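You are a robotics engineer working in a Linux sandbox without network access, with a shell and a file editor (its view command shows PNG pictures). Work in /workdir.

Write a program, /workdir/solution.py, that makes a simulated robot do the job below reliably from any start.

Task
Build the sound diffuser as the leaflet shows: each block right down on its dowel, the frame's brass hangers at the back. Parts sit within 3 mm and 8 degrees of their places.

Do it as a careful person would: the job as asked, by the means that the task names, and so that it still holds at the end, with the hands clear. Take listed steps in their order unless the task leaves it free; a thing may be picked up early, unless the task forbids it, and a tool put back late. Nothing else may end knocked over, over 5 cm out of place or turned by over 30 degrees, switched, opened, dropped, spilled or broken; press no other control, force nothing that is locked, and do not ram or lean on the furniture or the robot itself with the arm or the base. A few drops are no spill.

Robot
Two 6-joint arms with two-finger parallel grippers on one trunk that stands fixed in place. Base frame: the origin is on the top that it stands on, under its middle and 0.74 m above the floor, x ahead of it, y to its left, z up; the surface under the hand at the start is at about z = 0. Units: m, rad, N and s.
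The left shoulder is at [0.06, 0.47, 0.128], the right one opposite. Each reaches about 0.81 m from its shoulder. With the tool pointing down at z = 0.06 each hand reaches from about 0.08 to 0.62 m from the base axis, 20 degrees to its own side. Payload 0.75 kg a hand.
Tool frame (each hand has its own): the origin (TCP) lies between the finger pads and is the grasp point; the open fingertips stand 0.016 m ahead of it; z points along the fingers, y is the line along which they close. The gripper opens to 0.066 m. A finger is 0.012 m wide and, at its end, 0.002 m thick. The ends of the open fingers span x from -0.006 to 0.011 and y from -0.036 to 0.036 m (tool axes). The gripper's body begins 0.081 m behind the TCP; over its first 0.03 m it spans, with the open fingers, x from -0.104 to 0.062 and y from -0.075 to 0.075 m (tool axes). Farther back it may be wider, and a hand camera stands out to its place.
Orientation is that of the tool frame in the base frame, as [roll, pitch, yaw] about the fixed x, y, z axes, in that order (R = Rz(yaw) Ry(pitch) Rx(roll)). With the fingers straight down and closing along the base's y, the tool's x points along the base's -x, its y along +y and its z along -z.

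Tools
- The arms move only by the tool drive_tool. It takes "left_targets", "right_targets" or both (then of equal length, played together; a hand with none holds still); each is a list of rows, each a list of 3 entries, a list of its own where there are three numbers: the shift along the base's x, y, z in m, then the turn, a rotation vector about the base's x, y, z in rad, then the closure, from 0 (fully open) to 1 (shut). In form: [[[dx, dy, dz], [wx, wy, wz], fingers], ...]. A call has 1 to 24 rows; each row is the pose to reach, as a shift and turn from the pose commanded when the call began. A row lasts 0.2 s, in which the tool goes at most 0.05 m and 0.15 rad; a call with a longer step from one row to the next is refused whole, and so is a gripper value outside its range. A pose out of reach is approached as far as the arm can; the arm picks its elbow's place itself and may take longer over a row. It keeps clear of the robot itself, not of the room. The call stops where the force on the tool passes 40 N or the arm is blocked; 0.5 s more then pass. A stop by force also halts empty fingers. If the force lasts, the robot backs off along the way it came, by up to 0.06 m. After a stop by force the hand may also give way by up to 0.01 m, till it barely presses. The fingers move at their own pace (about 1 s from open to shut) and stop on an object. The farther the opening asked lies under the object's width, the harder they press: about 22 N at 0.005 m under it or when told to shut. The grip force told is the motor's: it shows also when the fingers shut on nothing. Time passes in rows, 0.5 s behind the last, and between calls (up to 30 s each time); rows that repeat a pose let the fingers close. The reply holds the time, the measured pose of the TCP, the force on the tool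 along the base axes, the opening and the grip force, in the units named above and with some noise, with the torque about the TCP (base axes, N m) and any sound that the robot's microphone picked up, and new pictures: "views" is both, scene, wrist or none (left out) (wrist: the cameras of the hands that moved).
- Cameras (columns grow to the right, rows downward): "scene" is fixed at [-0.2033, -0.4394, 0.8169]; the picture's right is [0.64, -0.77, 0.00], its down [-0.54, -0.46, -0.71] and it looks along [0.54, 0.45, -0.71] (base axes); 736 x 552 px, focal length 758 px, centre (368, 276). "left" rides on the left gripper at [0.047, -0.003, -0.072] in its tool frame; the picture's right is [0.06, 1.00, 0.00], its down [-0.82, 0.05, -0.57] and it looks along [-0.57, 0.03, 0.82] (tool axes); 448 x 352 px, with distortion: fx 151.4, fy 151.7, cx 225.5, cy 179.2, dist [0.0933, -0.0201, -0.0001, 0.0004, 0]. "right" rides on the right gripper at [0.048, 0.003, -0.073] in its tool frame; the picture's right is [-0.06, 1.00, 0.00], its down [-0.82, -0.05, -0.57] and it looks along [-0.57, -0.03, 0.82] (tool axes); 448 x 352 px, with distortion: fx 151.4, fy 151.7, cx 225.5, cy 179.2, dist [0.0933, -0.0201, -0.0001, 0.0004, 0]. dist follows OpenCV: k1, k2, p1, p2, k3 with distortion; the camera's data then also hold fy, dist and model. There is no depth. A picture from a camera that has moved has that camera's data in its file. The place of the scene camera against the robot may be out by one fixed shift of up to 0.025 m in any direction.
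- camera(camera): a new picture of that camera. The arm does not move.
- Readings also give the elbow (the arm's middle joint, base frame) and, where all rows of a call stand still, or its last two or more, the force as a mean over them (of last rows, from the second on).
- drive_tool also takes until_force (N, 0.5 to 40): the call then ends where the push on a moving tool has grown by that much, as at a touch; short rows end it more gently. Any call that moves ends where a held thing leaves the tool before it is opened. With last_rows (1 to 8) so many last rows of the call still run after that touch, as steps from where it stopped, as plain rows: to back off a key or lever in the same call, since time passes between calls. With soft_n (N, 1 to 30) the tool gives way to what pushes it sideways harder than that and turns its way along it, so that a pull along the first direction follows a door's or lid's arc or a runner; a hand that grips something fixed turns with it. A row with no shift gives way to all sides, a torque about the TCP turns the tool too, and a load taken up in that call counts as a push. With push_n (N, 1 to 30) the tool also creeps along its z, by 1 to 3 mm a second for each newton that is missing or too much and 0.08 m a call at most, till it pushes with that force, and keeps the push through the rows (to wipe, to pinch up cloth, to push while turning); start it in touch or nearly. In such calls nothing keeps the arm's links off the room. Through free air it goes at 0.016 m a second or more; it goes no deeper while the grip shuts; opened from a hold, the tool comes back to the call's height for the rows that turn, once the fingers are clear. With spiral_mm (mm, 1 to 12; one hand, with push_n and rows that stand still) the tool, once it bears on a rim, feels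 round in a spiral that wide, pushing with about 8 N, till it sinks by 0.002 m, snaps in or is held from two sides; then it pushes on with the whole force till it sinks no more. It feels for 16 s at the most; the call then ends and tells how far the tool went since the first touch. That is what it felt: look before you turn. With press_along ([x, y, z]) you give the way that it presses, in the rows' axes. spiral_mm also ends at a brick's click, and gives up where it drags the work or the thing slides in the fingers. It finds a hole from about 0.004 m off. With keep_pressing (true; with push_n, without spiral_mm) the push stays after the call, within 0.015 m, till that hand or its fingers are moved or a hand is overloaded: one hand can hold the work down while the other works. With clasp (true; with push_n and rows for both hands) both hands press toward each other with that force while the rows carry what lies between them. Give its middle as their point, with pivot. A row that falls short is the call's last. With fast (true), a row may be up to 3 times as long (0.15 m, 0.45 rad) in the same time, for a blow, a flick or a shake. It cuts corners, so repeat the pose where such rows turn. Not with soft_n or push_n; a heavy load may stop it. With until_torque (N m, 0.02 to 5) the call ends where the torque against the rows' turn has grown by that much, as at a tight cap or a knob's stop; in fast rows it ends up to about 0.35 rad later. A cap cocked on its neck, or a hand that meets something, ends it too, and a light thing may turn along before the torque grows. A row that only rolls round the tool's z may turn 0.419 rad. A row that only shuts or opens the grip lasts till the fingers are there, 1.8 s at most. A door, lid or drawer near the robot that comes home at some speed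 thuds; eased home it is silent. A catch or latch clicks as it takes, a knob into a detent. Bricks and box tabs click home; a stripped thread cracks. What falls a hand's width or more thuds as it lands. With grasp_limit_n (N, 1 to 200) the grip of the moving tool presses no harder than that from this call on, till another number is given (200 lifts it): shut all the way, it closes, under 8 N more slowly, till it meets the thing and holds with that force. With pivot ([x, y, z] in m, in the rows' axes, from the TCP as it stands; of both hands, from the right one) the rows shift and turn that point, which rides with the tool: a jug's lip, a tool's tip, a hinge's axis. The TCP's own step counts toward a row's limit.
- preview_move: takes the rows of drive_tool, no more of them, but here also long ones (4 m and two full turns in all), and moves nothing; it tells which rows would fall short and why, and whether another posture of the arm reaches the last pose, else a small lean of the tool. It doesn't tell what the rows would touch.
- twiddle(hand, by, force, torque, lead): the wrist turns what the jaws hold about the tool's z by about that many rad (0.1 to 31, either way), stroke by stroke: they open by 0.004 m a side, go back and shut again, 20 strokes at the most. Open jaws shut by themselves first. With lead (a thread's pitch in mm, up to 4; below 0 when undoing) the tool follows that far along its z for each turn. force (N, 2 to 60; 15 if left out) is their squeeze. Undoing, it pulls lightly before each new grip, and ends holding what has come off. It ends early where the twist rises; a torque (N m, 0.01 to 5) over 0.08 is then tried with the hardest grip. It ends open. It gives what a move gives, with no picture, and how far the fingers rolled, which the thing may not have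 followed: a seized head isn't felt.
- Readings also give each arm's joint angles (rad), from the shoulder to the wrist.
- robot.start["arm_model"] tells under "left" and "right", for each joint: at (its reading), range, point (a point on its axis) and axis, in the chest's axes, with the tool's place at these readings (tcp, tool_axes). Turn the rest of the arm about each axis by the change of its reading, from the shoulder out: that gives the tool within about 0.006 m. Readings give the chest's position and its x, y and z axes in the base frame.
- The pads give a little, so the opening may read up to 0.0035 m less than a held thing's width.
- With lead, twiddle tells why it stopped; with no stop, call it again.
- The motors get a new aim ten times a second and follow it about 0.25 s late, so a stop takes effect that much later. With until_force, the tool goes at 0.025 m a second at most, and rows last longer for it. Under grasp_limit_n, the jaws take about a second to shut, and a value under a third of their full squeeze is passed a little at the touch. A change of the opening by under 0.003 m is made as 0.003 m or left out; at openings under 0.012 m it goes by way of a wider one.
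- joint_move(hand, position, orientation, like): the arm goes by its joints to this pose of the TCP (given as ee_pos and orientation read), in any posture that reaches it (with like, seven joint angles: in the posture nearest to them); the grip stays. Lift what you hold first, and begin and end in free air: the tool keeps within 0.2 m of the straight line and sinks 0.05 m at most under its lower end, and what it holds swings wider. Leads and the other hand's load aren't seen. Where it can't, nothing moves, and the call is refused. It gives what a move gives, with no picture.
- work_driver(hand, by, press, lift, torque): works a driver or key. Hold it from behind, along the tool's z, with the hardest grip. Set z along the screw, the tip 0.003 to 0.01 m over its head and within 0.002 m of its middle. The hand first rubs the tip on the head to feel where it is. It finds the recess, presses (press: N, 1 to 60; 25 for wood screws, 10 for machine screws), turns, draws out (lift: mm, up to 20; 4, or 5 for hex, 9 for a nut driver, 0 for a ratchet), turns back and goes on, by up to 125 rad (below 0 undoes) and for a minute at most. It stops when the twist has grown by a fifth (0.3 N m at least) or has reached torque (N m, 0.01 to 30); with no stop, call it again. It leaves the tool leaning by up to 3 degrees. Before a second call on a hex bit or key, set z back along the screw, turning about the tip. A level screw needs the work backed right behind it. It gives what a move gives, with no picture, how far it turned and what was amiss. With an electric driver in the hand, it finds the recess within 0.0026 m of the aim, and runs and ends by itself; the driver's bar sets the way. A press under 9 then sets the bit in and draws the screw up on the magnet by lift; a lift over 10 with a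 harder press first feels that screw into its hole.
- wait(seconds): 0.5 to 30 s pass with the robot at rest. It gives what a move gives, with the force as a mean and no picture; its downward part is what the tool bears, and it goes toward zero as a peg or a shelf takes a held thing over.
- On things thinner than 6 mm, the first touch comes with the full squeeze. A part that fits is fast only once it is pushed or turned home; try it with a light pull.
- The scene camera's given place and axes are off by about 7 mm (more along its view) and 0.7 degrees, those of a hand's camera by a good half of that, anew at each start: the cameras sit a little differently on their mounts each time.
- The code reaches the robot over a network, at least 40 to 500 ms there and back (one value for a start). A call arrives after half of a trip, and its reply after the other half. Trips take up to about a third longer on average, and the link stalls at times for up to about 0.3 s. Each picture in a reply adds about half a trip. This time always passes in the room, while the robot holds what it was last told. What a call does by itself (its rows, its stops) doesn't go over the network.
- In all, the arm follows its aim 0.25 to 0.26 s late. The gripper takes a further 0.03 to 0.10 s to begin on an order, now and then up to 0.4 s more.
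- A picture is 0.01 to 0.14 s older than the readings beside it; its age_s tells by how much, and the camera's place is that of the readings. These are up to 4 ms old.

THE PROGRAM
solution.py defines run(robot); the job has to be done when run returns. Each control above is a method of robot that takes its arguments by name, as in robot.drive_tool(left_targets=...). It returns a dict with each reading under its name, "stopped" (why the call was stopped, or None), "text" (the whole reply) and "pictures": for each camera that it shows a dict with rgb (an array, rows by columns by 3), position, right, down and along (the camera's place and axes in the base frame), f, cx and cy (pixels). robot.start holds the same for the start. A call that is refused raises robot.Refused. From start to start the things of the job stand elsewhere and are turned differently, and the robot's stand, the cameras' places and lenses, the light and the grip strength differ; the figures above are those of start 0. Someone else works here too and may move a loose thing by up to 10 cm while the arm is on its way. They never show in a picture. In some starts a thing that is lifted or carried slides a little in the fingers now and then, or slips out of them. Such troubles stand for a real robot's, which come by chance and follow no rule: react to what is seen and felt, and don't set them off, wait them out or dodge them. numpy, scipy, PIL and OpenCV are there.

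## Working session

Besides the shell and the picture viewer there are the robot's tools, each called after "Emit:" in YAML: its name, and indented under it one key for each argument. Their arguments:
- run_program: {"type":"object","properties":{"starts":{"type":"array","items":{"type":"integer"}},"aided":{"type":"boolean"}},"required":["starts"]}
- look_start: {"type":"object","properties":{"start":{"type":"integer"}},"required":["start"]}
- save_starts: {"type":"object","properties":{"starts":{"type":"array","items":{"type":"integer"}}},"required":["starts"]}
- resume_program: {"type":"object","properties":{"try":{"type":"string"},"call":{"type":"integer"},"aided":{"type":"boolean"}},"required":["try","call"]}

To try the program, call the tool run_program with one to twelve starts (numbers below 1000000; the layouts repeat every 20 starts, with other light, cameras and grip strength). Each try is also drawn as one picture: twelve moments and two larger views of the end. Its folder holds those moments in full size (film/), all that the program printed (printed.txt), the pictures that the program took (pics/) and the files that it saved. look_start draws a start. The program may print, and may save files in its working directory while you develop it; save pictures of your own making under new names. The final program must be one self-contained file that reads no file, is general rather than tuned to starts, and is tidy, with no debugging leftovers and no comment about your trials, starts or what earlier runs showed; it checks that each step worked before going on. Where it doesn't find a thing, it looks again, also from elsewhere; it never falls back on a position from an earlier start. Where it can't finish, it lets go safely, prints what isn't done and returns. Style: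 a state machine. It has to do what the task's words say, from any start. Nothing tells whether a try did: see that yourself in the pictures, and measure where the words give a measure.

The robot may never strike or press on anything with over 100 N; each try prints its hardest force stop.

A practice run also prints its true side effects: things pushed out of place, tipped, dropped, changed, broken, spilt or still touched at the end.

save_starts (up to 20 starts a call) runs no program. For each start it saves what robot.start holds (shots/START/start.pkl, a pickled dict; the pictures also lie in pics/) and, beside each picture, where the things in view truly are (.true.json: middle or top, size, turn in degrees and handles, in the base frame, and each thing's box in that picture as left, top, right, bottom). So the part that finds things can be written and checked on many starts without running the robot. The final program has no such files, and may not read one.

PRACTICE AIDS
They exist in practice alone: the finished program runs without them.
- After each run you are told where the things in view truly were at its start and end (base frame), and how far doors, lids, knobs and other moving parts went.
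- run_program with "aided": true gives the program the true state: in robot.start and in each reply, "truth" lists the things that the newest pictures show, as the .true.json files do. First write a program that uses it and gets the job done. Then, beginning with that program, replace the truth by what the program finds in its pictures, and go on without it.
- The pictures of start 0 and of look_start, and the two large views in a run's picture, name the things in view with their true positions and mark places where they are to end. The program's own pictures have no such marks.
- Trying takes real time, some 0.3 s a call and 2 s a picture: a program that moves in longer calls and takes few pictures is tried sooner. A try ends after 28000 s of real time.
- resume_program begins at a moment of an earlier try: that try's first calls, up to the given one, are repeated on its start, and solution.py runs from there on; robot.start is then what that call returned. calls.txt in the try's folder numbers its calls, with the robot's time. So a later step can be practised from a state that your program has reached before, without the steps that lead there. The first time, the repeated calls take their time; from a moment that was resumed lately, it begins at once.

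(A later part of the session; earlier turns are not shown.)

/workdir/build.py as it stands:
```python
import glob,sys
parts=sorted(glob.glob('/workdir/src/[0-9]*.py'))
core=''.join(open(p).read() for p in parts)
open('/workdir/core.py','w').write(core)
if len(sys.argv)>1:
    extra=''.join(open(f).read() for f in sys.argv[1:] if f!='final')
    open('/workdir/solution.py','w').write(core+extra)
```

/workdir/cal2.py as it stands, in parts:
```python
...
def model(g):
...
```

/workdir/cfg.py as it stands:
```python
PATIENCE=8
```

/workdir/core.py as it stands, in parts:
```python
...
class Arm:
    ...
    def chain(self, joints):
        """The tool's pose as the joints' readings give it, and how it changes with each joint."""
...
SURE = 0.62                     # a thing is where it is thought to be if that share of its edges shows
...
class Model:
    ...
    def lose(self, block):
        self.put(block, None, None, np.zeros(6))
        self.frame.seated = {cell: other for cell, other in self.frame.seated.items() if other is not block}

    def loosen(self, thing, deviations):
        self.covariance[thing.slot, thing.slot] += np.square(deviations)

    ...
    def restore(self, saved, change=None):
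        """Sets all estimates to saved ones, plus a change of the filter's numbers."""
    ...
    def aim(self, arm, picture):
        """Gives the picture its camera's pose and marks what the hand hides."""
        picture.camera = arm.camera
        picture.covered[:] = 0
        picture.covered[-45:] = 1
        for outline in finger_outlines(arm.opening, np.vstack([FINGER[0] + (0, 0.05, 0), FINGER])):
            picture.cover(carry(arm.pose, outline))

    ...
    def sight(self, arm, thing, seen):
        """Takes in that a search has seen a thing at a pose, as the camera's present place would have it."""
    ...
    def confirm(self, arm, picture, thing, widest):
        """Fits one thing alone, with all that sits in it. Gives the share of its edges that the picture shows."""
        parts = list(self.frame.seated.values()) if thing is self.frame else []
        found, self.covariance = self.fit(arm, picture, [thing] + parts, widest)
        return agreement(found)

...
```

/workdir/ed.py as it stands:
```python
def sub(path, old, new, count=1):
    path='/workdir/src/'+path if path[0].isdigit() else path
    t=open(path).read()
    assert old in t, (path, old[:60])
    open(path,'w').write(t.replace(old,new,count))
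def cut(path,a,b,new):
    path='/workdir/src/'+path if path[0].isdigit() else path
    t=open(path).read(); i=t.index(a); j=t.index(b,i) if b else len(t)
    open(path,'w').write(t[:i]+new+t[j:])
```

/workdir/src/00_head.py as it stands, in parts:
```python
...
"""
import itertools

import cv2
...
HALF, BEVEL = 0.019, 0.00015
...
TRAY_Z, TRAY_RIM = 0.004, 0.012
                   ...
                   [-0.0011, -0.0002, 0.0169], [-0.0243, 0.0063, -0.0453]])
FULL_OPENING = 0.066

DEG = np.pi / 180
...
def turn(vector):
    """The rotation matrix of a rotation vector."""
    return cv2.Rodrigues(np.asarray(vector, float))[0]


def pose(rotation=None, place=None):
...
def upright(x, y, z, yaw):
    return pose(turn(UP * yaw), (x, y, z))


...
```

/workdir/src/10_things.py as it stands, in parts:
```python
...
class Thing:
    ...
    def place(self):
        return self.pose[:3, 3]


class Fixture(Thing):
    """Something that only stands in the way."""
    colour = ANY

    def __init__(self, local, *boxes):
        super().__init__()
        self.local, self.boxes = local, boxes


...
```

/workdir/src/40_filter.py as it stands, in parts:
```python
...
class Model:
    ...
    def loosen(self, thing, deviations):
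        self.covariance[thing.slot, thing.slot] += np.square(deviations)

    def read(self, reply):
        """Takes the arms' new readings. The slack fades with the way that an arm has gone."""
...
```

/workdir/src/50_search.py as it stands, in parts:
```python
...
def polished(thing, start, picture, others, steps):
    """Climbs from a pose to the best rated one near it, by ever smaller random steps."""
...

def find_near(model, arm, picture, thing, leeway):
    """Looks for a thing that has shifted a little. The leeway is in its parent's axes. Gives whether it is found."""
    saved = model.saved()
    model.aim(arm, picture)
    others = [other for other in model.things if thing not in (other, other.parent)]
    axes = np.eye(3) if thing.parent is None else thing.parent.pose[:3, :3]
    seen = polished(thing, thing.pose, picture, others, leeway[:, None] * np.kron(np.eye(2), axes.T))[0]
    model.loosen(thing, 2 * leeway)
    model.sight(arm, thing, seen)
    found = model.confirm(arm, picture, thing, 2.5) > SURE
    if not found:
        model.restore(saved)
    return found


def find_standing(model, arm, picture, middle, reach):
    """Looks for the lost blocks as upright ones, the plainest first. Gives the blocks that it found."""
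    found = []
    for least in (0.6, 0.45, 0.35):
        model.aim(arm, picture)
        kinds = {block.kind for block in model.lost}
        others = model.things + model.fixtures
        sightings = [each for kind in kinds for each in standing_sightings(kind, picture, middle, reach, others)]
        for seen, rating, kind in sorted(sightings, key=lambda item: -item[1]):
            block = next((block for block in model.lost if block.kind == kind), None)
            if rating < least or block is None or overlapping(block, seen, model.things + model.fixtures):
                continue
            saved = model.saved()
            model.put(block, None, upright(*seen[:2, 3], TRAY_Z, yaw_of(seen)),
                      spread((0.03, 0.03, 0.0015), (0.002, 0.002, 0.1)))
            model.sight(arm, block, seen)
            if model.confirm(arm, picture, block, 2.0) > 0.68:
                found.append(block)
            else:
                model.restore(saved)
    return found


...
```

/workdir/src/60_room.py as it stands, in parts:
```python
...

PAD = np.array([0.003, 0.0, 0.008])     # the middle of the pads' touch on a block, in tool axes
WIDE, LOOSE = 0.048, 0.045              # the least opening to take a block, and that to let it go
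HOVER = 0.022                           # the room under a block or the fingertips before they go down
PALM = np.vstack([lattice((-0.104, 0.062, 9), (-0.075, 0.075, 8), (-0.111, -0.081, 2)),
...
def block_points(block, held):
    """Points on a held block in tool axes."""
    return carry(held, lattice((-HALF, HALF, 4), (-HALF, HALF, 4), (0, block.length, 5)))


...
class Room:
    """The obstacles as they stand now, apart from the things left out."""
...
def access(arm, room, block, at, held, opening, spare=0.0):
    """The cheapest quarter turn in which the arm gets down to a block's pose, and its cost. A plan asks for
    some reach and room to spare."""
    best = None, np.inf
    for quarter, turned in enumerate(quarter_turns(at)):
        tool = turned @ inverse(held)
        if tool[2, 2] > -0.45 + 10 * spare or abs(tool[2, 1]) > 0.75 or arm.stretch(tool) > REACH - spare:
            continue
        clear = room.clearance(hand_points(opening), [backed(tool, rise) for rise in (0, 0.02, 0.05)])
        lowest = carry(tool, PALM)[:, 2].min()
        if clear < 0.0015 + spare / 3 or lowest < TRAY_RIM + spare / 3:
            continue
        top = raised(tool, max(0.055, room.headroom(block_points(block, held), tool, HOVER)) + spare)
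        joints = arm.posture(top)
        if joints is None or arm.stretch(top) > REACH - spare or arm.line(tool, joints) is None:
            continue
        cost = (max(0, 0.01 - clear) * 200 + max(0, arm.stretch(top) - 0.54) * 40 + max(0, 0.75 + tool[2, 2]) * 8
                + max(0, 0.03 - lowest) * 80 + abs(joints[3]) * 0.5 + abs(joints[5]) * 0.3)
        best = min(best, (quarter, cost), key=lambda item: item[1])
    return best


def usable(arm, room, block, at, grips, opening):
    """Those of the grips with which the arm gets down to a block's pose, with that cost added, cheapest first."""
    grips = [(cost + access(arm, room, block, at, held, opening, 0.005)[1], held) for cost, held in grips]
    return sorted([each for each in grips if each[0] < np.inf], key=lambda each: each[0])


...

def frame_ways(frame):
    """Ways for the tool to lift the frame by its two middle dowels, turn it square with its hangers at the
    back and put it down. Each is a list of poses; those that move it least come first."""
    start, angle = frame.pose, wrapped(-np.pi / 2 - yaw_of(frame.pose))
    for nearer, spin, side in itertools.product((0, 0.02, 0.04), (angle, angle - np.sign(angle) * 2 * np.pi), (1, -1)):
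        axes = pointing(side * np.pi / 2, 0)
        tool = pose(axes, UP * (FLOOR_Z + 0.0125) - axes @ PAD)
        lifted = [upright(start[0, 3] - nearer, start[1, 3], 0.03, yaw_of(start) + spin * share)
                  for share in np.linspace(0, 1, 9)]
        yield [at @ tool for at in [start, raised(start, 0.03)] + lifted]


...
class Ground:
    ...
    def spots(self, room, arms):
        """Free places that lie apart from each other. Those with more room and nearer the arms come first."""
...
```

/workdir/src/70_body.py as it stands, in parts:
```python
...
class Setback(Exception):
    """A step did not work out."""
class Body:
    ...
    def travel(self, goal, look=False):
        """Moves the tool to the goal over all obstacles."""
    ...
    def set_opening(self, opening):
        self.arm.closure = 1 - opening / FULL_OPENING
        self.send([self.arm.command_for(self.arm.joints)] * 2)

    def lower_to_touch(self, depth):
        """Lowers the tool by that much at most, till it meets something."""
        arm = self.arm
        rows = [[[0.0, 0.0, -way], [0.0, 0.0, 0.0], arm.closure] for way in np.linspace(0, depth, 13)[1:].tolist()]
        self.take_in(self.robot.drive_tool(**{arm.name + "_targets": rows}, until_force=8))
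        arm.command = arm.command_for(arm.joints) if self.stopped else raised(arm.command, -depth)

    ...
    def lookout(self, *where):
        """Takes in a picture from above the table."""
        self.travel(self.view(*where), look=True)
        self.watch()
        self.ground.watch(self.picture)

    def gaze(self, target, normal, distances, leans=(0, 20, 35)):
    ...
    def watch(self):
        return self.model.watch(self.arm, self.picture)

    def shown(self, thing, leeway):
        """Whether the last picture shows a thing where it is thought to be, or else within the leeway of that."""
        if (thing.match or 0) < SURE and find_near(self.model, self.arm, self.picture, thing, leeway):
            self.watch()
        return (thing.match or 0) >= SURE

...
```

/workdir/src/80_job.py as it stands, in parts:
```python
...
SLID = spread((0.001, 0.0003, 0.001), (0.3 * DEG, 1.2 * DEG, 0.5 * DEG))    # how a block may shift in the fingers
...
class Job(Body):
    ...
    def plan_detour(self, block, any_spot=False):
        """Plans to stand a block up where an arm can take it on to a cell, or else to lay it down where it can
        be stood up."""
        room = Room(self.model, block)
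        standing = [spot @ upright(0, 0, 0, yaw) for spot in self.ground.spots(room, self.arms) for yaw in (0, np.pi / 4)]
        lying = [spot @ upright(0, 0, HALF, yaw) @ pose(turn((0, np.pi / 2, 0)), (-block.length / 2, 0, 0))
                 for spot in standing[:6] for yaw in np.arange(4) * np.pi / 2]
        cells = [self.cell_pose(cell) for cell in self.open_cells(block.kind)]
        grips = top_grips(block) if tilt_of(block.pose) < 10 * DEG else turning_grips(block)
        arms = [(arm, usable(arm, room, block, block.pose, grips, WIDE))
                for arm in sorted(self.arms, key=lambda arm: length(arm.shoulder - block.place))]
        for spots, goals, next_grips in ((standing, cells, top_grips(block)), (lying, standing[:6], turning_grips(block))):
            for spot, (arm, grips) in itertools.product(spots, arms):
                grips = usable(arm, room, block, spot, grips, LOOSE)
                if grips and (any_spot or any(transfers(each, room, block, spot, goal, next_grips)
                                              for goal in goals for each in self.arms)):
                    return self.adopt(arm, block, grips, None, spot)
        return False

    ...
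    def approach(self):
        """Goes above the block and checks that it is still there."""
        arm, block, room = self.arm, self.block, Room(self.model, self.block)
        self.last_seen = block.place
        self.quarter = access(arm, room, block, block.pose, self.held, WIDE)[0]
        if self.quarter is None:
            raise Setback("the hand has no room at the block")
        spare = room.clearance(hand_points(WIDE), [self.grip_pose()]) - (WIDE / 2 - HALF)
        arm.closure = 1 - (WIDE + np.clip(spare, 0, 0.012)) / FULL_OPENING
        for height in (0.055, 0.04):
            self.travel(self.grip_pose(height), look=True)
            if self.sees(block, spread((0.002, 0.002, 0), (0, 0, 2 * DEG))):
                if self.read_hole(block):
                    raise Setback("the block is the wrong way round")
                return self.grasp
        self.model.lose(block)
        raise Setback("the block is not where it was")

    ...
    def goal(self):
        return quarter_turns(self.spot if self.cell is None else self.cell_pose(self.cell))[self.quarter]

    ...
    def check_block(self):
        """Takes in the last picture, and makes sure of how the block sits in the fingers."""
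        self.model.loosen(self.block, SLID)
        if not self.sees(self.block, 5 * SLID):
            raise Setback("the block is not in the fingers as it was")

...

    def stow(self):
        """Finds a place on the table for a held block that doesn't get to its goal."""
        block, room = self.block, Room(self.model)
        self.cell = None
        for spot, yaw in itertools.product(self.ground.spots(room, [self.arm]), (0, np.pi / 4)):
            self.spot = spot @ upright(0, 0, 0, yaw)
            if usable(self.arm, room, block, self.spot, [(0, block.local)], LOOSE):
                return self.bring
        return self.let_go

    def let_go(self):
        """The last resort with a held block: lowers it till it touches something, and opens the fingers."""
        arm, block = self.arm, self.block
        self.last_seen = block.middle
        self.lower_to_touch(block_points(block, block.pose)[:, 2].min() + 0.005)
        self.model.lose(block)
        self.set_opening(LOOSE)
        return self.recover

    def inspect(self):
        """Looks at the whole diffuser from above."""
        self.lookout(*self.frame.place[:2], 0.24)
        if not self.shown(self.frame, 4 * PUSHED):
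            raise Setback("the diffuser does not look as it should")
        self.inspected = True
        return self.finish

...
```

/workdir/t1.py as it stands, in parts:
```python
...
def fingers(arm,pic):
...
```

```bash
cd /workdir; cat dev.py exp6.py brief.py b1.py ld.py
```

```text
# ================================================================ development only
import pickle, time, os, sys, traceback, copy
np.set_printoptions(suppress=True, linewidth=200, precision=2)
LOGF = open('log.txt', 'w')
def note(*a): print(*a, file=LOGF, flush=True)
def mm(g): return '[%s|%s]' % (' '.join('%.1f' % x for x in g[:3] * 1e3), ' '.join('%.1f' % x for x in g[3:] / DEG))
def draw(pic, found, sc=2, text=''):
    im = cv2.resize(np.clip(255 * (pic.rgb[:, :, ::-1] / 255) ** .75, 0, 255).astype(np.uint8), None, fx=sc, fy=sc, interpolation=cv2.INTER_CUBIC)
    for e in found:
        ok = (e.strengths * (abs(e.offsets) < 1)).max(1) > .25
        for u, o in zip(e.pixels, ok): cv2.circle(im, tuple(int(round((a + .5) * sc - .5)) for a in u), 1, (0, 255, 0) if o else (0, 0, 255), -1)
        u = e.pixels.mean(0) * sc; cv2.putText(im, '%d' % (100 * e.match()), (int(u[0]) - 10, int(u[1])), 0, .45, (255, 255, 255), 1)
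    cv2.putText(im, text, (im.shape[1] - 60, im.shape[0] - 8), 0, .6, (0, 255, 255), 1)
    return im
def dump_state(job):
    import io
    def enc(o, memo):
        if isinstance(o, (Thing, Arm, Model, Ground)):
            if id(o) in memo: return memo[id(o)]
            r = memo[id(o)] = {'__cls__': type(o).__name__}
            r.update({k: enc(v, memo) for k, v in vars(o).items() if k not in ('edges', 'dowel')}); return r
        if isinstance(o, list): return [enc(x, memo) for x in o]
        if isinstance(o, dict): return {k: enc(v, memo) for k, v in o.items()}
        return o
    return enc({k: v for k, v in vars(job).items() if k not in ('robot', 'picture', 'limit')}, {})
def load_state(job, data):
    def dec(o, memo):
        if isinstance(o, dict) and '__cls__' in o:
            if id(o) in memo: return memo[id(o)]
            c = globals()[o['__cls__']]
            r = memo[id(o)] = Block(o['kind']) if c is Block else c() if c in (Frame, Ground) else c.__new__(c)
            vars(r).update({k: dec(v, memo) for k, v in o.items() if k != '__cls__' and (k != 'boxes' or c is Fixture)}); return r
        if isinstance(o, list): return [dec(x, memo) for x in o]
        if isinstance(o, dict): return {k: dec(v, memo) for k, v in o.items()}
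        return o
    vars(job).update(dec(data, {}))
class Tap:
    def __init__(s, robot, replay=(), base=0):
        s.robot, s.calls, s.replay, s.base = robot, [], list(replay), base
        s.start = s.replay.pop(0) if s.replay else robot.start
        s.last = s.start; s.Refused = getattr(robot, 'Refused', KeyError)
    def __getattr__(s, name):
        def call(**k):
            r = s.replay.pop(0)[2] if s.replay else getattr(s.robot, name)(**k)
            s.calls.append((name, k, r)); s.last = r
            return r
        return call
class Dev(Job):
    limit = 99
    save = True
    def n(s): return len(s.robot.calls) + s.robot.base
    def take_in(s, reply):
        super().take_in(reply)
        if s.stopped: note('   STOPPED', s.n(), s.stopped)
        t = reply.get('text', '')
        if 'sound' in t or 'heard' in t: note('   SOUND', s.n(), [l for l in t.split('\n') if 'sound' in l or 'heard' in l])
    def follow(s, paths, *a, **k):
        try: super().follow(paths, *a, **k)
        finally:
            if paths:
                arm, end = s.arm, paths[-1][-1]
                note('   %d t%.0f %s at %s err %s F %s op %.1f%s' % (s.n(), s.robot.last['time_s'], arm.name[0], (arm.pose[:3, 3] * 1e3).round().astype(int), mm(gap(arm.pose, arm.true_chain(end)[0])), arm.force, arm.opening * 1e3, '' if k.get('free', True) else ' C'))
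    def watch(s):
        arm = s.arm; cam = arm.camera; b = s.load; before = b.local if b else None; fr = s.frame.pose
        f = super().watch()
        g = gap(arm.camera, cam)
        lab = lambda t: 'g' if t is arm else 'F' if t is s.frame else ('*' if t is s.block else '') + ('SMLX' if t.parent is s.frame else 'smlx')[t.kind]
        note('   %d WATCH cam %s fr %s %s %s' % (s.n(), mm(g), (gap(s.frame.pose, fr)[:2] * 1e3).round(1), '%.0f' % (100 * (s.frame.match or 0)), ' '.join('%s%d' % (lab(e.thing), 100 * e.match()) for e in f)), 'held ' + mm(gap(b.local, before)) if b else '')
        s.sample(f)
        if s.save: cv2.imwrite('o_%03d.jpg' % s.n(), draw(s.picture, f, 2, str(s.n())), [1, 80])
        return f
    def examine(s, block, place):
        note('   EXAMINE', NAMES[block.kind], (place * 1e3).round()); super().examine(block, place)
        if block.local is not None:
            b, s.block = s.block, block; note('   FOUND', (block.middle * 1e3).round(), 'axis', block.pose[:3, 2]); s.truth(); s.block = b
    def read_hole(s, block):
        r = super().read_hole(block); note('      hole', NAMES[block.kind], [hole_shade(s.model, s.picture, e) for e in (block.pose, block.flipped(block.pose))], r); return r
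    def sample(s, found):
        pic = s.picture; eye = pic.camera[:3, 3]; raw = cv2.GaussianBlur(pic.rgb, (0, 0), 1) + 4
        for e in found:
            if isinstance(e.thing, Block) and e.match() > .5:
                pts, nrm, _ = e.thing.marks()[1]; pts = carry(e.thing.pose, pts); nrm = nrm @ e.thing.pose[:3, :3].T
                px, ok = pic.project(pts); ok &= (pic.at(pic.covered, px) == 0) & (cast(s.model.things, eye, pts)[0] > .99) & ((unit(eye - pts) * nrm).sum(1) * .008 * 151 / length(eye - pts) > 2.5)
                r = np.log(pic.at(raw, px[ok]) / s.arm.table)
                COLS.append(np.c_[np.full(ok.sum(), e.thing.kind), nrm[ok, 2], r[:, 0] - r[:, 1], r[:, 2] - r[:, 1], np.exp(r[:, 1]), pic.at(pic.colours, px[ok], e.thing.kind)])
    def misfit(s, *a):
        g = super().misfit(*a); note('      misfit', mm(g), 'aim', np.round(np.array(a) * 1e3, 1)); return g
    def truth(s):
        T = s.robot.last.get('truth') or []
        fr = [t for t in T if 'frame' in t['name']]
        if not fr or s.block is None or s.block.local is None: return
        off = carry(s.frame.pose, np.array([0, .0129, 0])) - fr[0]['centre']; off[2] = 0
        c = [t for t in T if t['name'] == NAMES[s.block.kind] + ' block']
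        if c:
            t = min(c, key=lambda t: length(s.block.middle - off - t['centre']))
            note('   truth', t['centre'], 'yaw', t['yaw'], 'tilt', t['tilt'], 'est-true', ((s.block.middle - off - t['centre']) * 1e3).round(1), 'frame', fr[0]['centre'], fr[0]['yaw'])
def traced(name):
    def state(s):
        note('== %s call %d t %.0f real %.0f cpu %.0f' % (name, s.n(), s.robot.last['time_s'], time.time() - T0, time.process_time()))
        if s.save and name in ('choose', 'recover', 'search', 'bring'): pickle.dump((name, dump_state(s)), open('ck_%03d_%s.pkl' % (s.n(), name), 'wb'))
        if name == 'choose' and len(s.frame.seated) >= s.limit: return s.finish
        try:
            nxt = getattr(Job, name)(s)
        except Setback as e:
            note('   SETBACK', name, e); raise
        if name == 'choose' and nxt.__name__ == 'approach':
            note('   plan', s.arm.name, NAMES[s.block.kind], (s.block.place * 1e3).round(), '->', s.cell or (s.spot[:3, 3] * 1e3).round(), 'lean %.0f' % ((np.pi - tilt_of(s.held)) / DEG), 'tip %.1f' % (1e3 * (s.block.length - carry(inverse(s.held), np.array([.01, 0, .0175]))[2])))
        elif name in ('survey', 'search'):
            note('   lost', len(s.model.lost), 'frame', s.frame.place * 1e3, yaw_of(s.frame.pose) / DEG, 'fixtures', [f.place * 1e3 for f in s.model.fixtures[3:]])
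        elif name in ('grasp', 'press', 'release'): s.truth()
        if name == 'press':
            note('   HOME', s.arm.name[0], s.block.kind, s.cell, 'tool-axes', (s.arm.pose[:3, :3].T @ gap(s.block.pose, s.goal())[:3] * 1e3).round(1), mm(gap(s.block.pose, s.goal())))
        if name == 'release' and s.cell:
            g = gap(s.block.pose, s.cell_pose(s.cell)); g[3:] = np.r_[np.cross(UP, s.block.pose[:3, 2])[:2], wrapped(yaw_of(s.block.pose) - yaw_of(s.frame.pose), np.pi / 2)]
            note('   SEATED', s.cell, mm(g))
        return nxt
    state.__name__ = name
    setattr(Dev, name, state)
for name in 'survey search choose approach grasp bring insert press set_down release recover inspect turn_frame lower_frame stow let_go finish'.split():
    if hasattr(Job, name): traced(name)
T0 = time.time(); COLS = []
RESUME = None
LIMIT = 99
JOB = Dev
def resume(tap, path):
    name, data = pickle.load(open(path, 'rb'))
    job = JOB.__new__(JOB); job.fruitless = job.fumbles = 0; job.inspected = False; job.robot = tap; job.picture = None; load_state(job, data)
    tap.base = int(os.path.basename(path).split('_')[1])
    def once():
        del job.survey
        return getattr(job, name)
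    job.survey = once
    return job
def run(robot):
    tap = Tap(robot); job = resume(tap, RESUME) if RESUME else JOB(tap); job.limit = LIMIT
    try:
        job.run()
    except Exception:
        note(traceback.format_exc()); print(traceback.format_exc()[-600:])
    finally:
        pickle.dump([tap.start] + tap.calls, open('calls.pkl', 'wb'))
        if COLS: np.save('cols.npy', np.vstack(COLS))
        print('seated', len(job.frame.seated), 'calls', len(tap.calls))

# drops blocks on their way
class Exp(Dev):
    rnd = None; dropped = (); drop = False; share = 0.7; late = 0.3
    def bring(s):
        if s.rnd is None: s.rnd = np.random.default_rng(SEED + 1 + int(s.frame.place[0] * 1e4))
        k = len(s.frame.seated)
        if k not in s.dropped and s.cell:
            s.dropped += (k,); s.drop = s.rnd.random() < s.share
        return Dev.bring(s)
    def send(s, commands, look=False):
        if not s.drop: return super().send(commands, look)
        s.drop = False; arm = s.arm
        n = len(commands); k = s.rnd.integers(n // 2, n) if s.rnd.random() < s.late else s.rnd.integers(2, min(n, 6))
        rows = [arm.command]
        for c in commands[:k + 3]:
            st = gap(c, rows[-1]); p = int(max(length(st[:3]) / 0.048, length(st[3:]) / 0.145)) + 1
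            rows += [nudged(rows[-1], st * (i + 1) / p) for i in range(p)]
        rows = rows[1:25]; steps = [gap(r, arm.command) for r in rows]
        s.take_in(s.robot.drive_tool(**{arm.name + '_targets': [[st[:3].tolist(), st[3:].tolist(), 1.0 if i < len(steps) - 4 else 0.0] for i, st in enumerate(steps)]}))
        arm.command = nudged(arm.command, steps[-1]); arm.closure = 0.0
        note('   DROP', NAMES[s.block.kind], k, n, (arm.pose[:3, 3] * 1e3).round())
        raise Setback('dropped')
    def read_hole(s, block):
        return super().read_hole(block)
JOB = Exp
SEED = 0
import sys,re
full='-a' in sys.argv
for d in [a for a in sys.argv[1:] if a[0]!='-']:
    d=d if d.startswith('runs') else 'runs/'+d
    t=open(d+'/log.txt').read(); print(d); S=[];FM=[];MS=[]
    for part in ('call 0 t 0 real\n'+t).split('== choose '):
        L=part.split('\n'); o=L[0].split(' real')[0].replace('call ','c').replace(' t ',' t'); odd=False
        for l in L[1:]:
            if l.startswith('   plan'):
                o+=' '+re.sub(r'\s+',' ',l[8:]).replace('right','R').replace('left','L').replace('extra long','X').replace('medium','M').replace('long','L').replace('short','S').replace('.','').replace('lean ','l').replace('tip ','d'); odd|='-> [' in l
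            elif 'SETBACK' in l or 'Error' in l: o+=' !!'+l.strip()[8:70].replace('the ',''); odd=True
            elif 'DROP' in l or 'EXAMINE' in l or 'FOUND' in l: o+=' '+re.sub(r'\s+',' ',l.strip().replace('EXAMINE','ex').replace('. ',' ').replace('.]',']').replace('extra long','X').replace('medium','M').replace('long','L').replace('short','S')); odd=True
            elif re.match('== (turn_frame|stow|let_go)',l): o+=' '+l.split()[1]; odd=True
            elif 'SEATED' in l: S.append([abs(float(x)) for x in re.findall(r'-?\d+\.\d',l[l.index('['):])]); o+=' ok'
        Fs=[max(abs(float(x)) for x in re.search(r' F \[([^\]]*)\]',l).group(1).split()) for l in L if ' F [' in l]
        ms=[int(x) for l in L if 'WATCH' in l for x in re.findall(r'\*[smlxSMLX](\d+)',l)]
        FM+=Fs; MS+=[min(ms)] if ms else []
        if odd or full or len(Fs)>26 or max(Fs or [0])>20: print(' ',o,'n',len(Fs),'F',max(Fs or [0]),'m',min(ms or [0]))
    print('  seats',len(S),'worst',[max(c) for c in zip(*S)],'Fmax',max(FM or [0]),'min*',sorted(MS)[:3],[l for l in t.split('\n') if l.startswith('==')][-1])
# bench: slides in the fingers
exec(open('/workdir/ld.py').read())
rng=np.random.default_rng(1); out=[]
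for run in sys.argv[1:]:
    calls=pickle.load(open('/workdir/runs/%s/calls.pkl'%run,'rb'))
    for f in sorted(glob.glob('/workdir/runs/%s/ck_*_bring.pkl'%run)):
        n=int(f.split('ck_')[1][:3]); j=load(run,os.path.basename(f)[:-4]); j.__class__=Job
        for a in j.arms: a.bound=1
        k=n+1
        while k<len(calls) and not calls[k][2].get('pictures') and k<n+3: k+=1
        if k>=len(calls) or not calls[k][2].get('pictures') or calls[k][2][j.arm.name+'_opening']<.03 or not j.cell: continue
        j.take_in(calls[k][2]); saved=j.model.saved(); b=j.block
        try: j.check_block()
        except Setback: continue
        ref=b.local; m0=b.match
        for t in range(3):
            j.model.restore(saved)
            d=np.array([rng.normal()*.003,0,-rng.uniform(0,.010),0,rng.normal()*6*DEG,0])*[(1,1,1,1,1,1),(0,0,1,0,0,0),(.5,0,.3,0,1.3,0)][t]
            b.local=pose(None,PAD+d[:3])@pose(turn(d[3:]))@pose(None,-PAD)@b.local
            try: j.check_block(); ok=True
            except Setback: ok=False
            e=gap(b.local,ref); e=np.r_[e[:3]*1e3,e[3:]/DEG]; out.append((ok,length(e[:3]),length(e[3:])))
            if not ok or length(e[:3])>1.5 or length(e[3:])>1.5: print(run[:3],n,'SMLX'[b.kind],ok,'d',(d[[0,2]]*1e3).round(),round(d[4]/DEG),'err',e[[0,2,4]].round(1),'%.2f %.2f'%(m0,b.match or 0))
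o=np.array(out); print(len(o),'refused',(o[:,0]==0).sum(),'wrong',((o[:,0]==1)&((o[:,1]>1.5)|(o[:,2]>1.5))).sum(), 'cpu',time.process_time())
import sys,pickle,os,glob
os.chdir('/workdir/v')
exec(open('/workdir/core.py').read()+open('/workdir/dev.py').read())
def load(run,ck):
    class R: start={'time_s':0}
    j=resume(Tap(R),'/workdir/runs/%s/%s.pkl'%(run,ck)); j.save=False; return j
```

```bash
cd /workdir; cat > e1.py <<'EOF'
from ed import *
sub('60_room.py', "if clear < 0.0015 + spare / 3 or lowest < TRAY_RIM + spare / 3:", "if clear < 0.001 + 0.6 * spare or lowest < 0.005 + 1.8 * spare:")
cut('50_search.py', 'def find_near(', 'def find_standing(', '''def find_near(model, arm, picture, thing, leeway):
    """Looks for a thing that has shifted a little; the leeway is in its parent's axes. Gives whether it has found
    a pose that fits plainly better than the present one."""
    saved = model.saved()
    model.aim(arm, picture)
    others = [other for other in model.things if thing not in (other, other.parent)]
    axes = np.eye(3) if thing.parent is None else thing.parent.pose[:3, :3]
    seen = polished(thing, thing.pose, picture, others, leeway[:, None] * np.kron(np.eye(2), axes.T))[0]
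    model.loosen(thing, 2 * leeway)
    model.sight(arm, thing, seen)
    found = model.confirm(arm, picture, thing, 2.5) > max(SURE, (thing.match or 0) + 0.06)
    if not found:
        model.restore(saved)
    return found


''')
cut('70_body.py', '    def shown(', None, '''    def shown(self, thing, leeway, enough=SURE):
        """Whether the last picture shows a thing where it is thought to be, or else within the leeway of that."""
        if (thing.match or 0) < enough and find_near(self.model, self.arm, self.picture, thing, leeway):
            self.watch()
        return (thing.match or 0) >= SURE

    def sees(self, thing, leeway):
        self.watch()
        return self.shown(thing, leeway)
''')
sub('80_job.py', '''        if not self.sees(self.block, 5 * SLID):
            raise''', '''        self.watch()
        if not [self.shown(self.block, scale * SLID, 0.88) for scale in (4, 10)][-1]:
            raise''')
sub('80_job.py', '''        if self.quarter is None:
            raise Setback("the hand has no room at the goal")
''', '''        if self.quarter is None:
            return self.stow
''')
sub('80_job.py', '''        standing = [spot @ upright(0, 0, 0, yaw) for spot in self.ground.spots(room, self.arms) for yaw in (0, np.pi / 4)]
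        lying = [spot @ upright(0, 0, HALF, yaw) @ pose(turn((0, np.pi / 2, 0)), (-block.length / 2, 0, 0))
                 for spot in standing[:6] for yaw in np.arange(4) * np.pi / 2]
''', '''        standing, lying = resting_places(block, self.ground.spots(room, self.arms))
''')
sub('60_room.py', '''def frame_ways(frame):''', '''def resting_places(block, spots):
    """The poses in which a block may be stood at free spots, and those in which it may be laid there."""
    standing = [spot @ upright(0, 0, 0, yaw) for spot in spots for yaw in (0, np.pi / 4)]
    flat = pose(turn((0, np.pi / 2, 0)), (-block.length / 2, 0, HALF))
    return standing, [spot @ upright(0, 0, 0, k * np.pi / 2) @ flat for spot in standing[:6] for k in range(4)]


def frame_ways(frame):''')
cut('80_job.py', '    def stow(self):', '    def inspect(self):', '''    def stow(self):
        """Finds a place on the table for a held block that doesn't get to its goal."""
        block, room = self.block, Room(self.model)
        self.cell = None
        self.fruitless += 1
        for self.spot in itertools.chain(*resting_places(block, self.ground.spots(room, [self.arm]))):
            if usable(self.arm, room, block, self.spot, [(0, block.local)], LOOSE):
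                return self.bring
        return self.let_go

    def let_go(self):
        """The last resort with a held block: lowers it over a free spot till it touches, and opens the fingers."""
        arm, block = self.arm, self.block
        for spot in self.ground.spots(Room(self.model), [arm]):
            with contextlib.suppress(Setback):
                self.travel(pose(None, (spot[:3, 3] - block.middle) * (1, 1, 0)) @ arm.pose)
                break
        self.last_seen = block.middle
        self.lower_to_touch(block_points(block, block.pose)[:, 2].min() + 0.005)
        self.model.lose(block)
        self.set_opening(LOOSE)
        return self.recover

''')
sub('00_head.py', 'import itertools\n', 'import contextlib\nimport itertools\n')
EOF
python3 e1.py; python3 build.py; time python3 b1.py 014_start1; ls runs | tail -12
```

```text
014 250 X False d [-4. -3.] -5 err [-11.3  -1.2  -5.2] 0.85 0.39
014 325 X False d [-3. -4.] 10 err [12.8 -9.3  9.7] 0.79 0.25
54 refused 2 wrong 0 cpu 48.178282836
011_start0
012_start0
013_start0
014_start1
014_start3
014_start6
015_start10
016_start1
017_start10
017_start6
018_start4
018_start6
real	0m25.057s
user	0m47.979s
sys	0m0.433s
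```

```bash
cd /workdir; cat > e2.py <<'EOF'
from ed import *
sub('40_filter.py', '''        self.covariance[thing.slot, thing.slot] += np.square(deviations)

    def read''', '''        steps = thing.steps(deviations)
        self.covariance[np.ix_(thing.slot, thing.slot)] += steps.T @ steps

    def read''')
sub('10_things.py', '''        return self.pose[:3, 3]


class Fixture''', '''        return self.pose[:3, 3]

    def steps(self, sizes):
        """Three shifts and three turns of these sizes in the parent's axes. A held thing turns about the pads."""
        steps = np.diag(sizes)
        if isinstance(self.parent, Arm):
            steps[3:, :3] = np.cross(steps[3:, 3:], self.local[:3, 3] - PAD)
        return steps


class Fixture''')
sub('50_search.py', "leeway[:, None] * np.kron(np.eye(2), axes.T))[0]", "thing.steps(leeway) @ np.kron(np.eye(2), axes.T))[0]")
sub('60_room.py', "PAD = np.array([0.003, 0.0, 0.008])     # the middle of the pads' touch on a block, in tool axes\n", "")
sub('00_head.py', "FULL_OPENING = 0.066\n", "PAD = np.array([0.003, 0.0, 0.008])     # the middle of the pads' touch on a block\nFULL_OPENING = 0.066\n")
EOF
python3 e2.py; python3 build.py; time python3 b1.py 014_start1 014_start3 014_start6
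```

```text
117 refused 0 wrong 0 cpu 102.475175242
real	0m52.798s
user	1m42.189s
sys	0m0.433s
```

```bash
cd /workdir; echo "PATIENCE=12" > cfg.py; python3 build.py dev.py cfg.py
```

```text
(no output)
```

Emit:
run_program:
  starts: [2,5,7,8,9,11]
  aided: true

```text
start 2: the program ran to its end; ended at 773 s after 317 calls; force stops 0; side effects: none; picture: runs/019_start2/film.png
truly, at the start (base frame, m): diffuser frame middle [0.307, 0.109, 0.016], turned -83.0 degrees; extra long block middle [0.399, 0.457, 0.057], turned -90.0 degrees; extra long block middle [0.41, -0.082, 0.057], turned -84.0 degrees; extra long block middle [0.397, 0.388, 0.057], turned -88.0 degrees; long block middle [0.401, -0.164, 0.044], turned -93.0 degrees; long block middle [0.394, 0.316, 0.044], turned -96.0 degrees; extra long block middle [0.412, -0.246, 0.057], turned -23.0 degrees; medium block middle [0.328, 0.457, 0.032], turned -94.0 degrees; long block middle [0.327, -0.097, 0.044], turned -90.0 degrees; long block middle [0.326, 0.386, 0.044], turned -97.0 degrees; medium block middle [0.328, -0.169, 0.032], turned -93.0 degrees; medium block middle [0.325, 0.317, 0.032], turned -87.0 degrees; medium block middle [0.332, -0.237, 0.032], turned -85.0 degrees; medium block middle [0.255, 0.457, 0.032], turned -95.0 degrees; short block middle [0.257, -0.1, 0.019], turned -89.0 degrees; short block middle [0.255, 0.389, 0.019], turned -87.0 degrees
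truly, at the end (base frame, m): diffuser frame middle [0.308, 0.108, 0.016], turned -83.0 degrees; extra long block middle [0.249, 0.161, 0.068], turned -83.0 degrees; extra long block middle [0.341, 0.053, 0.068], turned -83.0 degrees; extra long block middle [0.321, 0.209, 0.068], turned -83.0 degrees; long block middle [0.258, 0.083, 0.055], turned 8.0 degrees; long block middle [0.331, 0.131, 0.055], turned -83.0 degrees; extra long block middle [0.292, 0.126, 0.068], turned 7.0 degrees; medium block middle [0.297, 0.087, 0.043], turned -172.0 degrees; long block middle [0.307, 0.01, 0.055], turned -173.0 degrees; long block middle [0.287, 0.166, 0.055], turned -83.0 degrees; medium block middle [0.346, 0.014, 0.043], turned -83.0 degrees; medium block middle [0.326, 0.17, 0.043], turned -173.0 degrees; medium block middle [0.263, 0.043, 0.043], turned 8.0 degrees; medium block middle [0.244, 0.199, 0.043], turned -83.0 degrees; short block middle [0.268, 0.005, 0.03], turned 8.0 degrees; short block middle [0.283, 0.204, 0.03], turned -173.0 degrees
The diffuser is built.
seated 18 calls 317

start 5: the program ran to its end; ended at 491 s after 195 calls; force stops 0; side effects: none; picture: runs/019_start5/film.png
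truly, at the start (base frame, m): diffuser frame middle [0.311, 0.101, 0.016], turned -81.0 degrees; extra long block middle [0.402, 0.461, 0.057], turned -89.0 degrees; extra long block middle [0.399, -0.101, 0.057], turned -95.0 degrees; extra long block middle [0.401, 0.392, 0.057], turned -87.0 degrees; long block middle [0.402, -0.17, 0.044], turned -95.0 degrees; long block middle [0.399, 0.32, 0.044], turned -95.0 degrees; extra long block middle [0.401, -0.238, 0.057], turned -92.0 degrees; medium block middle [0.331, 0.459, 0.032], turned -93.0 degrees; long block middle [0.331, -0.1, 0.044], turned -93.0 degrees; long block middle [0.33, 0.389, 0.044], turned -96.0 degrees; medium block middle [0.329, -0.172, 0.032], turned -95.0 degrees; medium block middle [0.331, 0.319, 0.032], turned -86.0 degrees; medium block middle [0.33, -0.24, 0.032], turned -87.0 degrees; medium block middle [0.258, 0.458, 0.032], turned -94.0 degrees; short block middle [0.261, -0.1, 0.019], turned -91.0 degrees; short block middle [0.259, 0.39, 0.019], turned -86.0 degrees
truly, at the end (base frame, m): diffuser frame middle [0.311, 0.101, 0.016], turned -81.0 degrees; extra long block middle [0.402, 0.461, 0.057], turned -89.0 degrees; extra long block middle [0.4, -0.1, 0.057], turned -96.0 degrees; extra long block middle [0.401, 0.392, 0.057], turned -87.0 degrees; long block middle [0.261, -0.1, 0.044], turned -90.0 degrees; long block middle [0.399, 0.32, 0.044], turned -95.0 degrees; extra long block middle [0.401, -0.238, 0.057], turned -92.0 degrees; medium block middle [0.331, 0.459, 0.032], turned -93.0 degrees; long block middle [0.175, 0.082, 0.04], turned 0.0 degrees; long block middle [0.33, 0.389, 0.044], turned -96.0 degrees; medium block middle [0.155, 0.002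, 0.028], turned -90.0 degrees; medium block middle [0.331, 0.319, 0.032], turned -86.0 degrees; medium block middle [0.114, 0.122, 0.028], turned 44.0 degrees; medium block middle [0.258, 0.458, 0.032], turned -94.0 degrees; short block middle [0.34, 0.086, 0.03], turned -81.0 degrees; short block middle [0.283, 0.196, 0.03], turned -171.0 degrees
Not done: 1 of the short blocks.
Not done: 5 of the medium blocks.
Not done: 4 of the long blocks.
Not done: 4 of the extra long blocks.
The diffuser has not passed the last look.
seated 4 calls 195

start 7: the program ran to its end; ended at 890 s after 283 calls; force stops 0; side effects: none; picture: runs/019_start7/film.png
truly, at the start (base frame, m): diffuser frame middle [0.328, 0.106, 0.016], turned -87.0 degrees; extra long block middle [0.393, 0.45, 0.057], turned -87.0 degrees; extra long block middle [0.399, -0.101, 0.057], turned -95.0 degrees; extra long block middle [0.394, 0.381, 0.057], turned -85.0 degrees; long block middle [0.402, -0.17, 0.044], turned -95.0 degrees; long block middle [0.395, 0.31, 0.044], turned -93.0 degrees; extra long block middle [0.389, -0.25, 0.057], turned -112.0 degrees; medium block middle [0.336, 0.448, 0.032], turned 92.0 degrees; long block middle [0.331, -0.1, 0.044], turned -93.0 degrees; long block middle [0.323, 0.376, 0.044], turned -94.0 degrees; medium block middle [0.329, -0.172, 0.032], turned -95.0 degrees; medium block middle [0.327, 0.306, 0.032], turned -84.0 degrees; medium block middle [0.325, -0.252, 0.032], turned 176.0 degrees; medium block middle [0.25, 0.443, 0.032], turned -92.0 degrees; short block middle [0.261, -0.1, 0.019], turned -91.0 degrees; short block middle [0.252, 0.375, 0.019], turned -84.0 degrees
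truly, at the end (base frame, m): diffuser frame middle [0.328, 0.106, 0.016], turned -87.0 degrees; extra long block middle [0.393, 0.45, 0.057], turned -87.0 degrees; extra long block middle [0.399, -0.101, 0.057], turned -95.0 degrees; extra long block middle [0.394, 0.381, 0.057], turned -85.0 degrees; long block middle [0.191, 0.062, 0.04], turned -90.0 degrees; long block middle [0.395, 0.31, 0.044], turned -93.0 degrees; extra long block middle [0.389, -0.25, 0.057], turned -112.0 degrees; medium block middle [0.336, 0.448, 0.032], turned 92.0 degrees; long block middle [0.132, -0.096, 0.04], turned 0.0 degrees; long block middle [0.323, 0.376, 0.044], turned -94.0 degrees; medium block middle [0.151, 0.001, 0.028], turned -90.0 degrees; medium block middle [0.327, 0.306, 0.032], turned -84.0 degrees; medium block middle [0.113, 0.121, 0.028], turned -45.0 degrees; medium block middle [0.25, 0.443, 0.032], turned -92.0 degrees; short block middle [0.356, 0.088, 0.03], turned 93.0 degrees; short block middle [0.31, 0.203, 0.03], turned -177.0 degrees
Not done: 1 of the short blocks.
Not done: 5 of the medium blocks.
Not done: 4 of the long blocks.
Not done: 4 of the extra long blocks.
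The diffuser has not passed the last look.
seated 4 calls 283

start 8: the program ran to its end; ended at 718 s after 311 calls; force stops 0; side effects: none; picture: runs/019_start8/film.png
truly, at the start (base frame, m): diffuser frame middle [0.309, 0.109, 0.016], turned -85.0 degrees; extra long block middle [0.391, 0.454, 0.057], turned -87.0 degrees; extra long block middle [0.379, -0.106, 0.057], turned -13.0 degrees; extra long block middle [0.393, 0.385, 0.057], turned -85.0 degrees; long block middle [0.391, -0.185, 0.044], turned -97.0 degrees; long block middle [0.395, 0.314, 0.044], turned -92.0 degrees; extra long block middle [0.389, -0.254, 0.057], turned -93.0 degrees; medium block middle [0.321, 0.45, 0.032], turned -91.0 degrees; long block middle [0.322, -0.113, 0.044], turned -94.0 degrees; long block middle [0.322, 0.379, 0.044], turned -93.0 degrees; medium block middle [0.318, -0.185, 0.032], turned -97.0 degrees; medium block middle [0.326, 0.31, 0.032], turned -84.0 degrees; medium block middle [0.318, -0.254, 0.032], turned -89.0 degrees; medium block middle [0.248, 0.446, 0.032], turned -92.0 degrees; short block middle [0.253, -0.111, 0.019], turned -93.0 degrees; short block middle [0.251, 0.378, 0.019], turned -84.0 degrees
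truly, at the end (base frame, m): diffuser frame middle [0.309, 0.109, 0.016], turned -85.0 degrees; extra long block middle [0.327, 0.209, 0.068], turned -175.0 degrees; extra long block middle [0.34, 0.053, 0.068], turned 5.0 degrees; extra long block middle [0.252, 0.164, 0.068], turned -85.0 degrees; long block middle [0.259, 0.086, 0.055], turned 5.0 degrees; long block middle [0.334, 0.131, 0.055], turned -84.0 degrees; extra long block middle [0.295, 0.128, 0.068], turned 5.0 degrees; medium block middle [0.33, 0.17, 0.043], turned -175.0 degrees; long block middle [0.304, 0.011, 0.055], turned -85.0 degrees; long block middle [0.291, 0.167, 0.055], turned -85.0 degrees; medium block middle [0.262, 0.046, 0.043], turned 5.0 degrees; medium block middle [0.298, 0.088, 0.043], turned -175.0 degrees; medium block middle [0.344, 0.014, 0.043], turned 5.0 degrees; medium block middle [0.249, 0.203, 0.043], turned -86.0 degrees; short block middle [0.337, 0.092, 0.03], turned 95.0 degrees; short block middle [0.288, 0.206, 0.03], turned -175.0 degrees
The diffuser is built.
seated 18 calls 311

start 9: the program ran to its end; ended at 662 s after 317 calls; force stops 0; side effects: none; picture: runs/019_start9/film.png
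truly, at the start (base frame, m): diffuser frame middle [0.322, 0.102, 0.016], turned -92.0 degrees; extra long block middle [0.387, 0.463, 0.057], turned -85.0 degrees; extra long block middle [0.399, -0.101, 0.057], turned -95.0 degrees; extra long block middle [0.392, 0.394, 0.057], turned -83.0 degrees; long block middle [0.402, -0.17, 0.044], turned -95.0 degrees; long block middle [0.396, 0.323, 0.044], turned -90.0 degrees; extra long block middle [0.401, -0.238, 0.057], turned -92.0 degrees; medium block middle [0.317, 0.456, 0.032], turned -89.0 degrees; long block middle [0.317, -0.101, 0.044], turned 7.0 degrees; long block middle [0.321, 0.385, 0.044], turned -91.0 degrees; medium block middle [0.329, -0.172, 0.032], turned -95.0 degrees; medium block middle [0.328, 0.316, 0.032], turned -82.0 degrees; medium block middle [0.336, -0.256, 0.032], turned 73.0 degrees; medium block middle [0.245, 0.449, 0.032], turned -90.0 degrees; short block middle [0.261, -0.1, 0.019], turned -91.0 degrees; short block middle [0.25, 0.381, 0.019], turned -82.0 degrees
truly, at the end (base frame, m): diffuser frame middle [0.322, 0.102, 0.016], turned -92.0 degrees; extra long block middle [0.353, 0.198, 0.068], turned -92.0 degrees; extra long block middle [0.31, 0.122, 0.068], turned -93.0 degrees; extra long block middle [0.273, 0.163, 0.068], turned -92.0 degrees; long block middle [0.269, 0.085, 0.055], turned -3.0 degrees; long block middle [0.349, 0.12, 0.055], turned -92.0 degrees; extra long block middle [0.346, 0.042, 0.068], turned -2.0 degrees; medium block middle [0.351, 0.16, 0.043], turned -92.0 degrees; long block middle [0.305, 0.005, 0.055], turned -92.0 degrees; long block middle [0.312, 0.161, 0.055], turned -93.0 degrees; medium block middle [0.344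, 0.003, 0.043], turned 88.0 degrees; medium block middle [0.308, 0.083, 0.043], turned 178.0 degrees; medium block middle [0.267, 0.045, 0.043], turned 178.0 degrees; medium block middle [0.274, 0.202, 0.043], turned -93.0 degrees; short block middle [0.348, 0.081, 0.03], turned 87.0 degrees; short block middle [0.313, 0.201, 0.03], turned 178.0 degrees
The diffuser is built.
seated 18 calls 317

start 11: the program ran to its end; ended at 457 s after 192 calls; force stops 0; side effects: none; picture: runs/019_start11/film.png
truly, at the start (base frame, m): diffuser frame middle [0.31, 0.113, 0.016], turned -96.0 degrees; extra long block middle [0.402, 0.461, 0.057], turned -89.0 degrees; extra long block middle [0.395, -0.097, 0.057], turned -94.0 degrees; extra long block middle [0.401, 0.392, 0.057], turned -87.0 degrees; long block middle [0.398, -0.167, 0.044], turned -94.0 degrees; long block middle [0.399, 0.32, 0.044], turned -95.0 degrees; extra long block middle [0.399, -0.235, 0.057], turned -90.0 degrees; medium block middle [0.331, 0.46, 0.032], turned -93.0 degrees; long block middle [0.326, -0.098, 0.044], turned -91.0 degrees; long block middle [0.33, 0.389, 0.044], turned -96.0 degrees; medium block middle [0.325, -0.17, 0.032], turned -94.0 degrees; medium block middle [0.331, 0.319, 0.032], turned -86.0 degrees; medium block middle [0.328, -0.239, 0.032], turned -86.0 degrees; medium block middle [0.258, 0.458, 0.032], turned -94.0 degrees; short block middle [0.262, -0.089, 0.019], turned 39.0 degrees; short block middle [0.259, 0.39, 0.019], turned -86.0 degrees
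truly, at the end (base frame, m): diffuser frame middle [0.31, 0.113, 0.016], turned -96.0 degrees; extra long block middle [0.402, 0.461, 0.057], turned -89.0 degrees; extra long block middle [0.395, -0.097, 0.057], turned -94.0 degrees; extra long block middle [0.401, 0.392, 0.057], turned -87.0 degrees; long block middle [0.263, -0.088, 0.044], turned -90.0 degrees; long block middle [0.399, 0.32, 0.044], turned -95.0 degrees; extra long block middle [0.399, -0.235, 0.057], turned -90.0 degrees; medium block middle [0.331, 0.46, 0.032], turned -93.0 degrees; long block middle [0.166, 0.062, 0.04], turned 0.0 degrees; long block middle [0.33, 0.389, 0.044], turned -96.0 degrees; medium block middle [0.127, 0.002, 0.028], turned -90.0 degrees; medium block middle [0.331, 0.319, 0.032], turned -86.0 degrees; medium block middle [0.106, 0.12, 0.028], turned 45.0 degrees; medium block middle [0.258, 0.458, 0.032], turned -94.0 degrees; short block middle [0.334, 0.091, 0.03], turned -95.0 degrees; short block middle [0.307, 0.211, 0.03], turned -95.0 degrees
Not done: 1 of the short blocks.
Not done: 5 of the medium blocks.
Not done: 4 of the long blocks.
Not done: 4 of the extra long blocks.
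The diffuser has not passed the last look.
seated 4 calls 192
```

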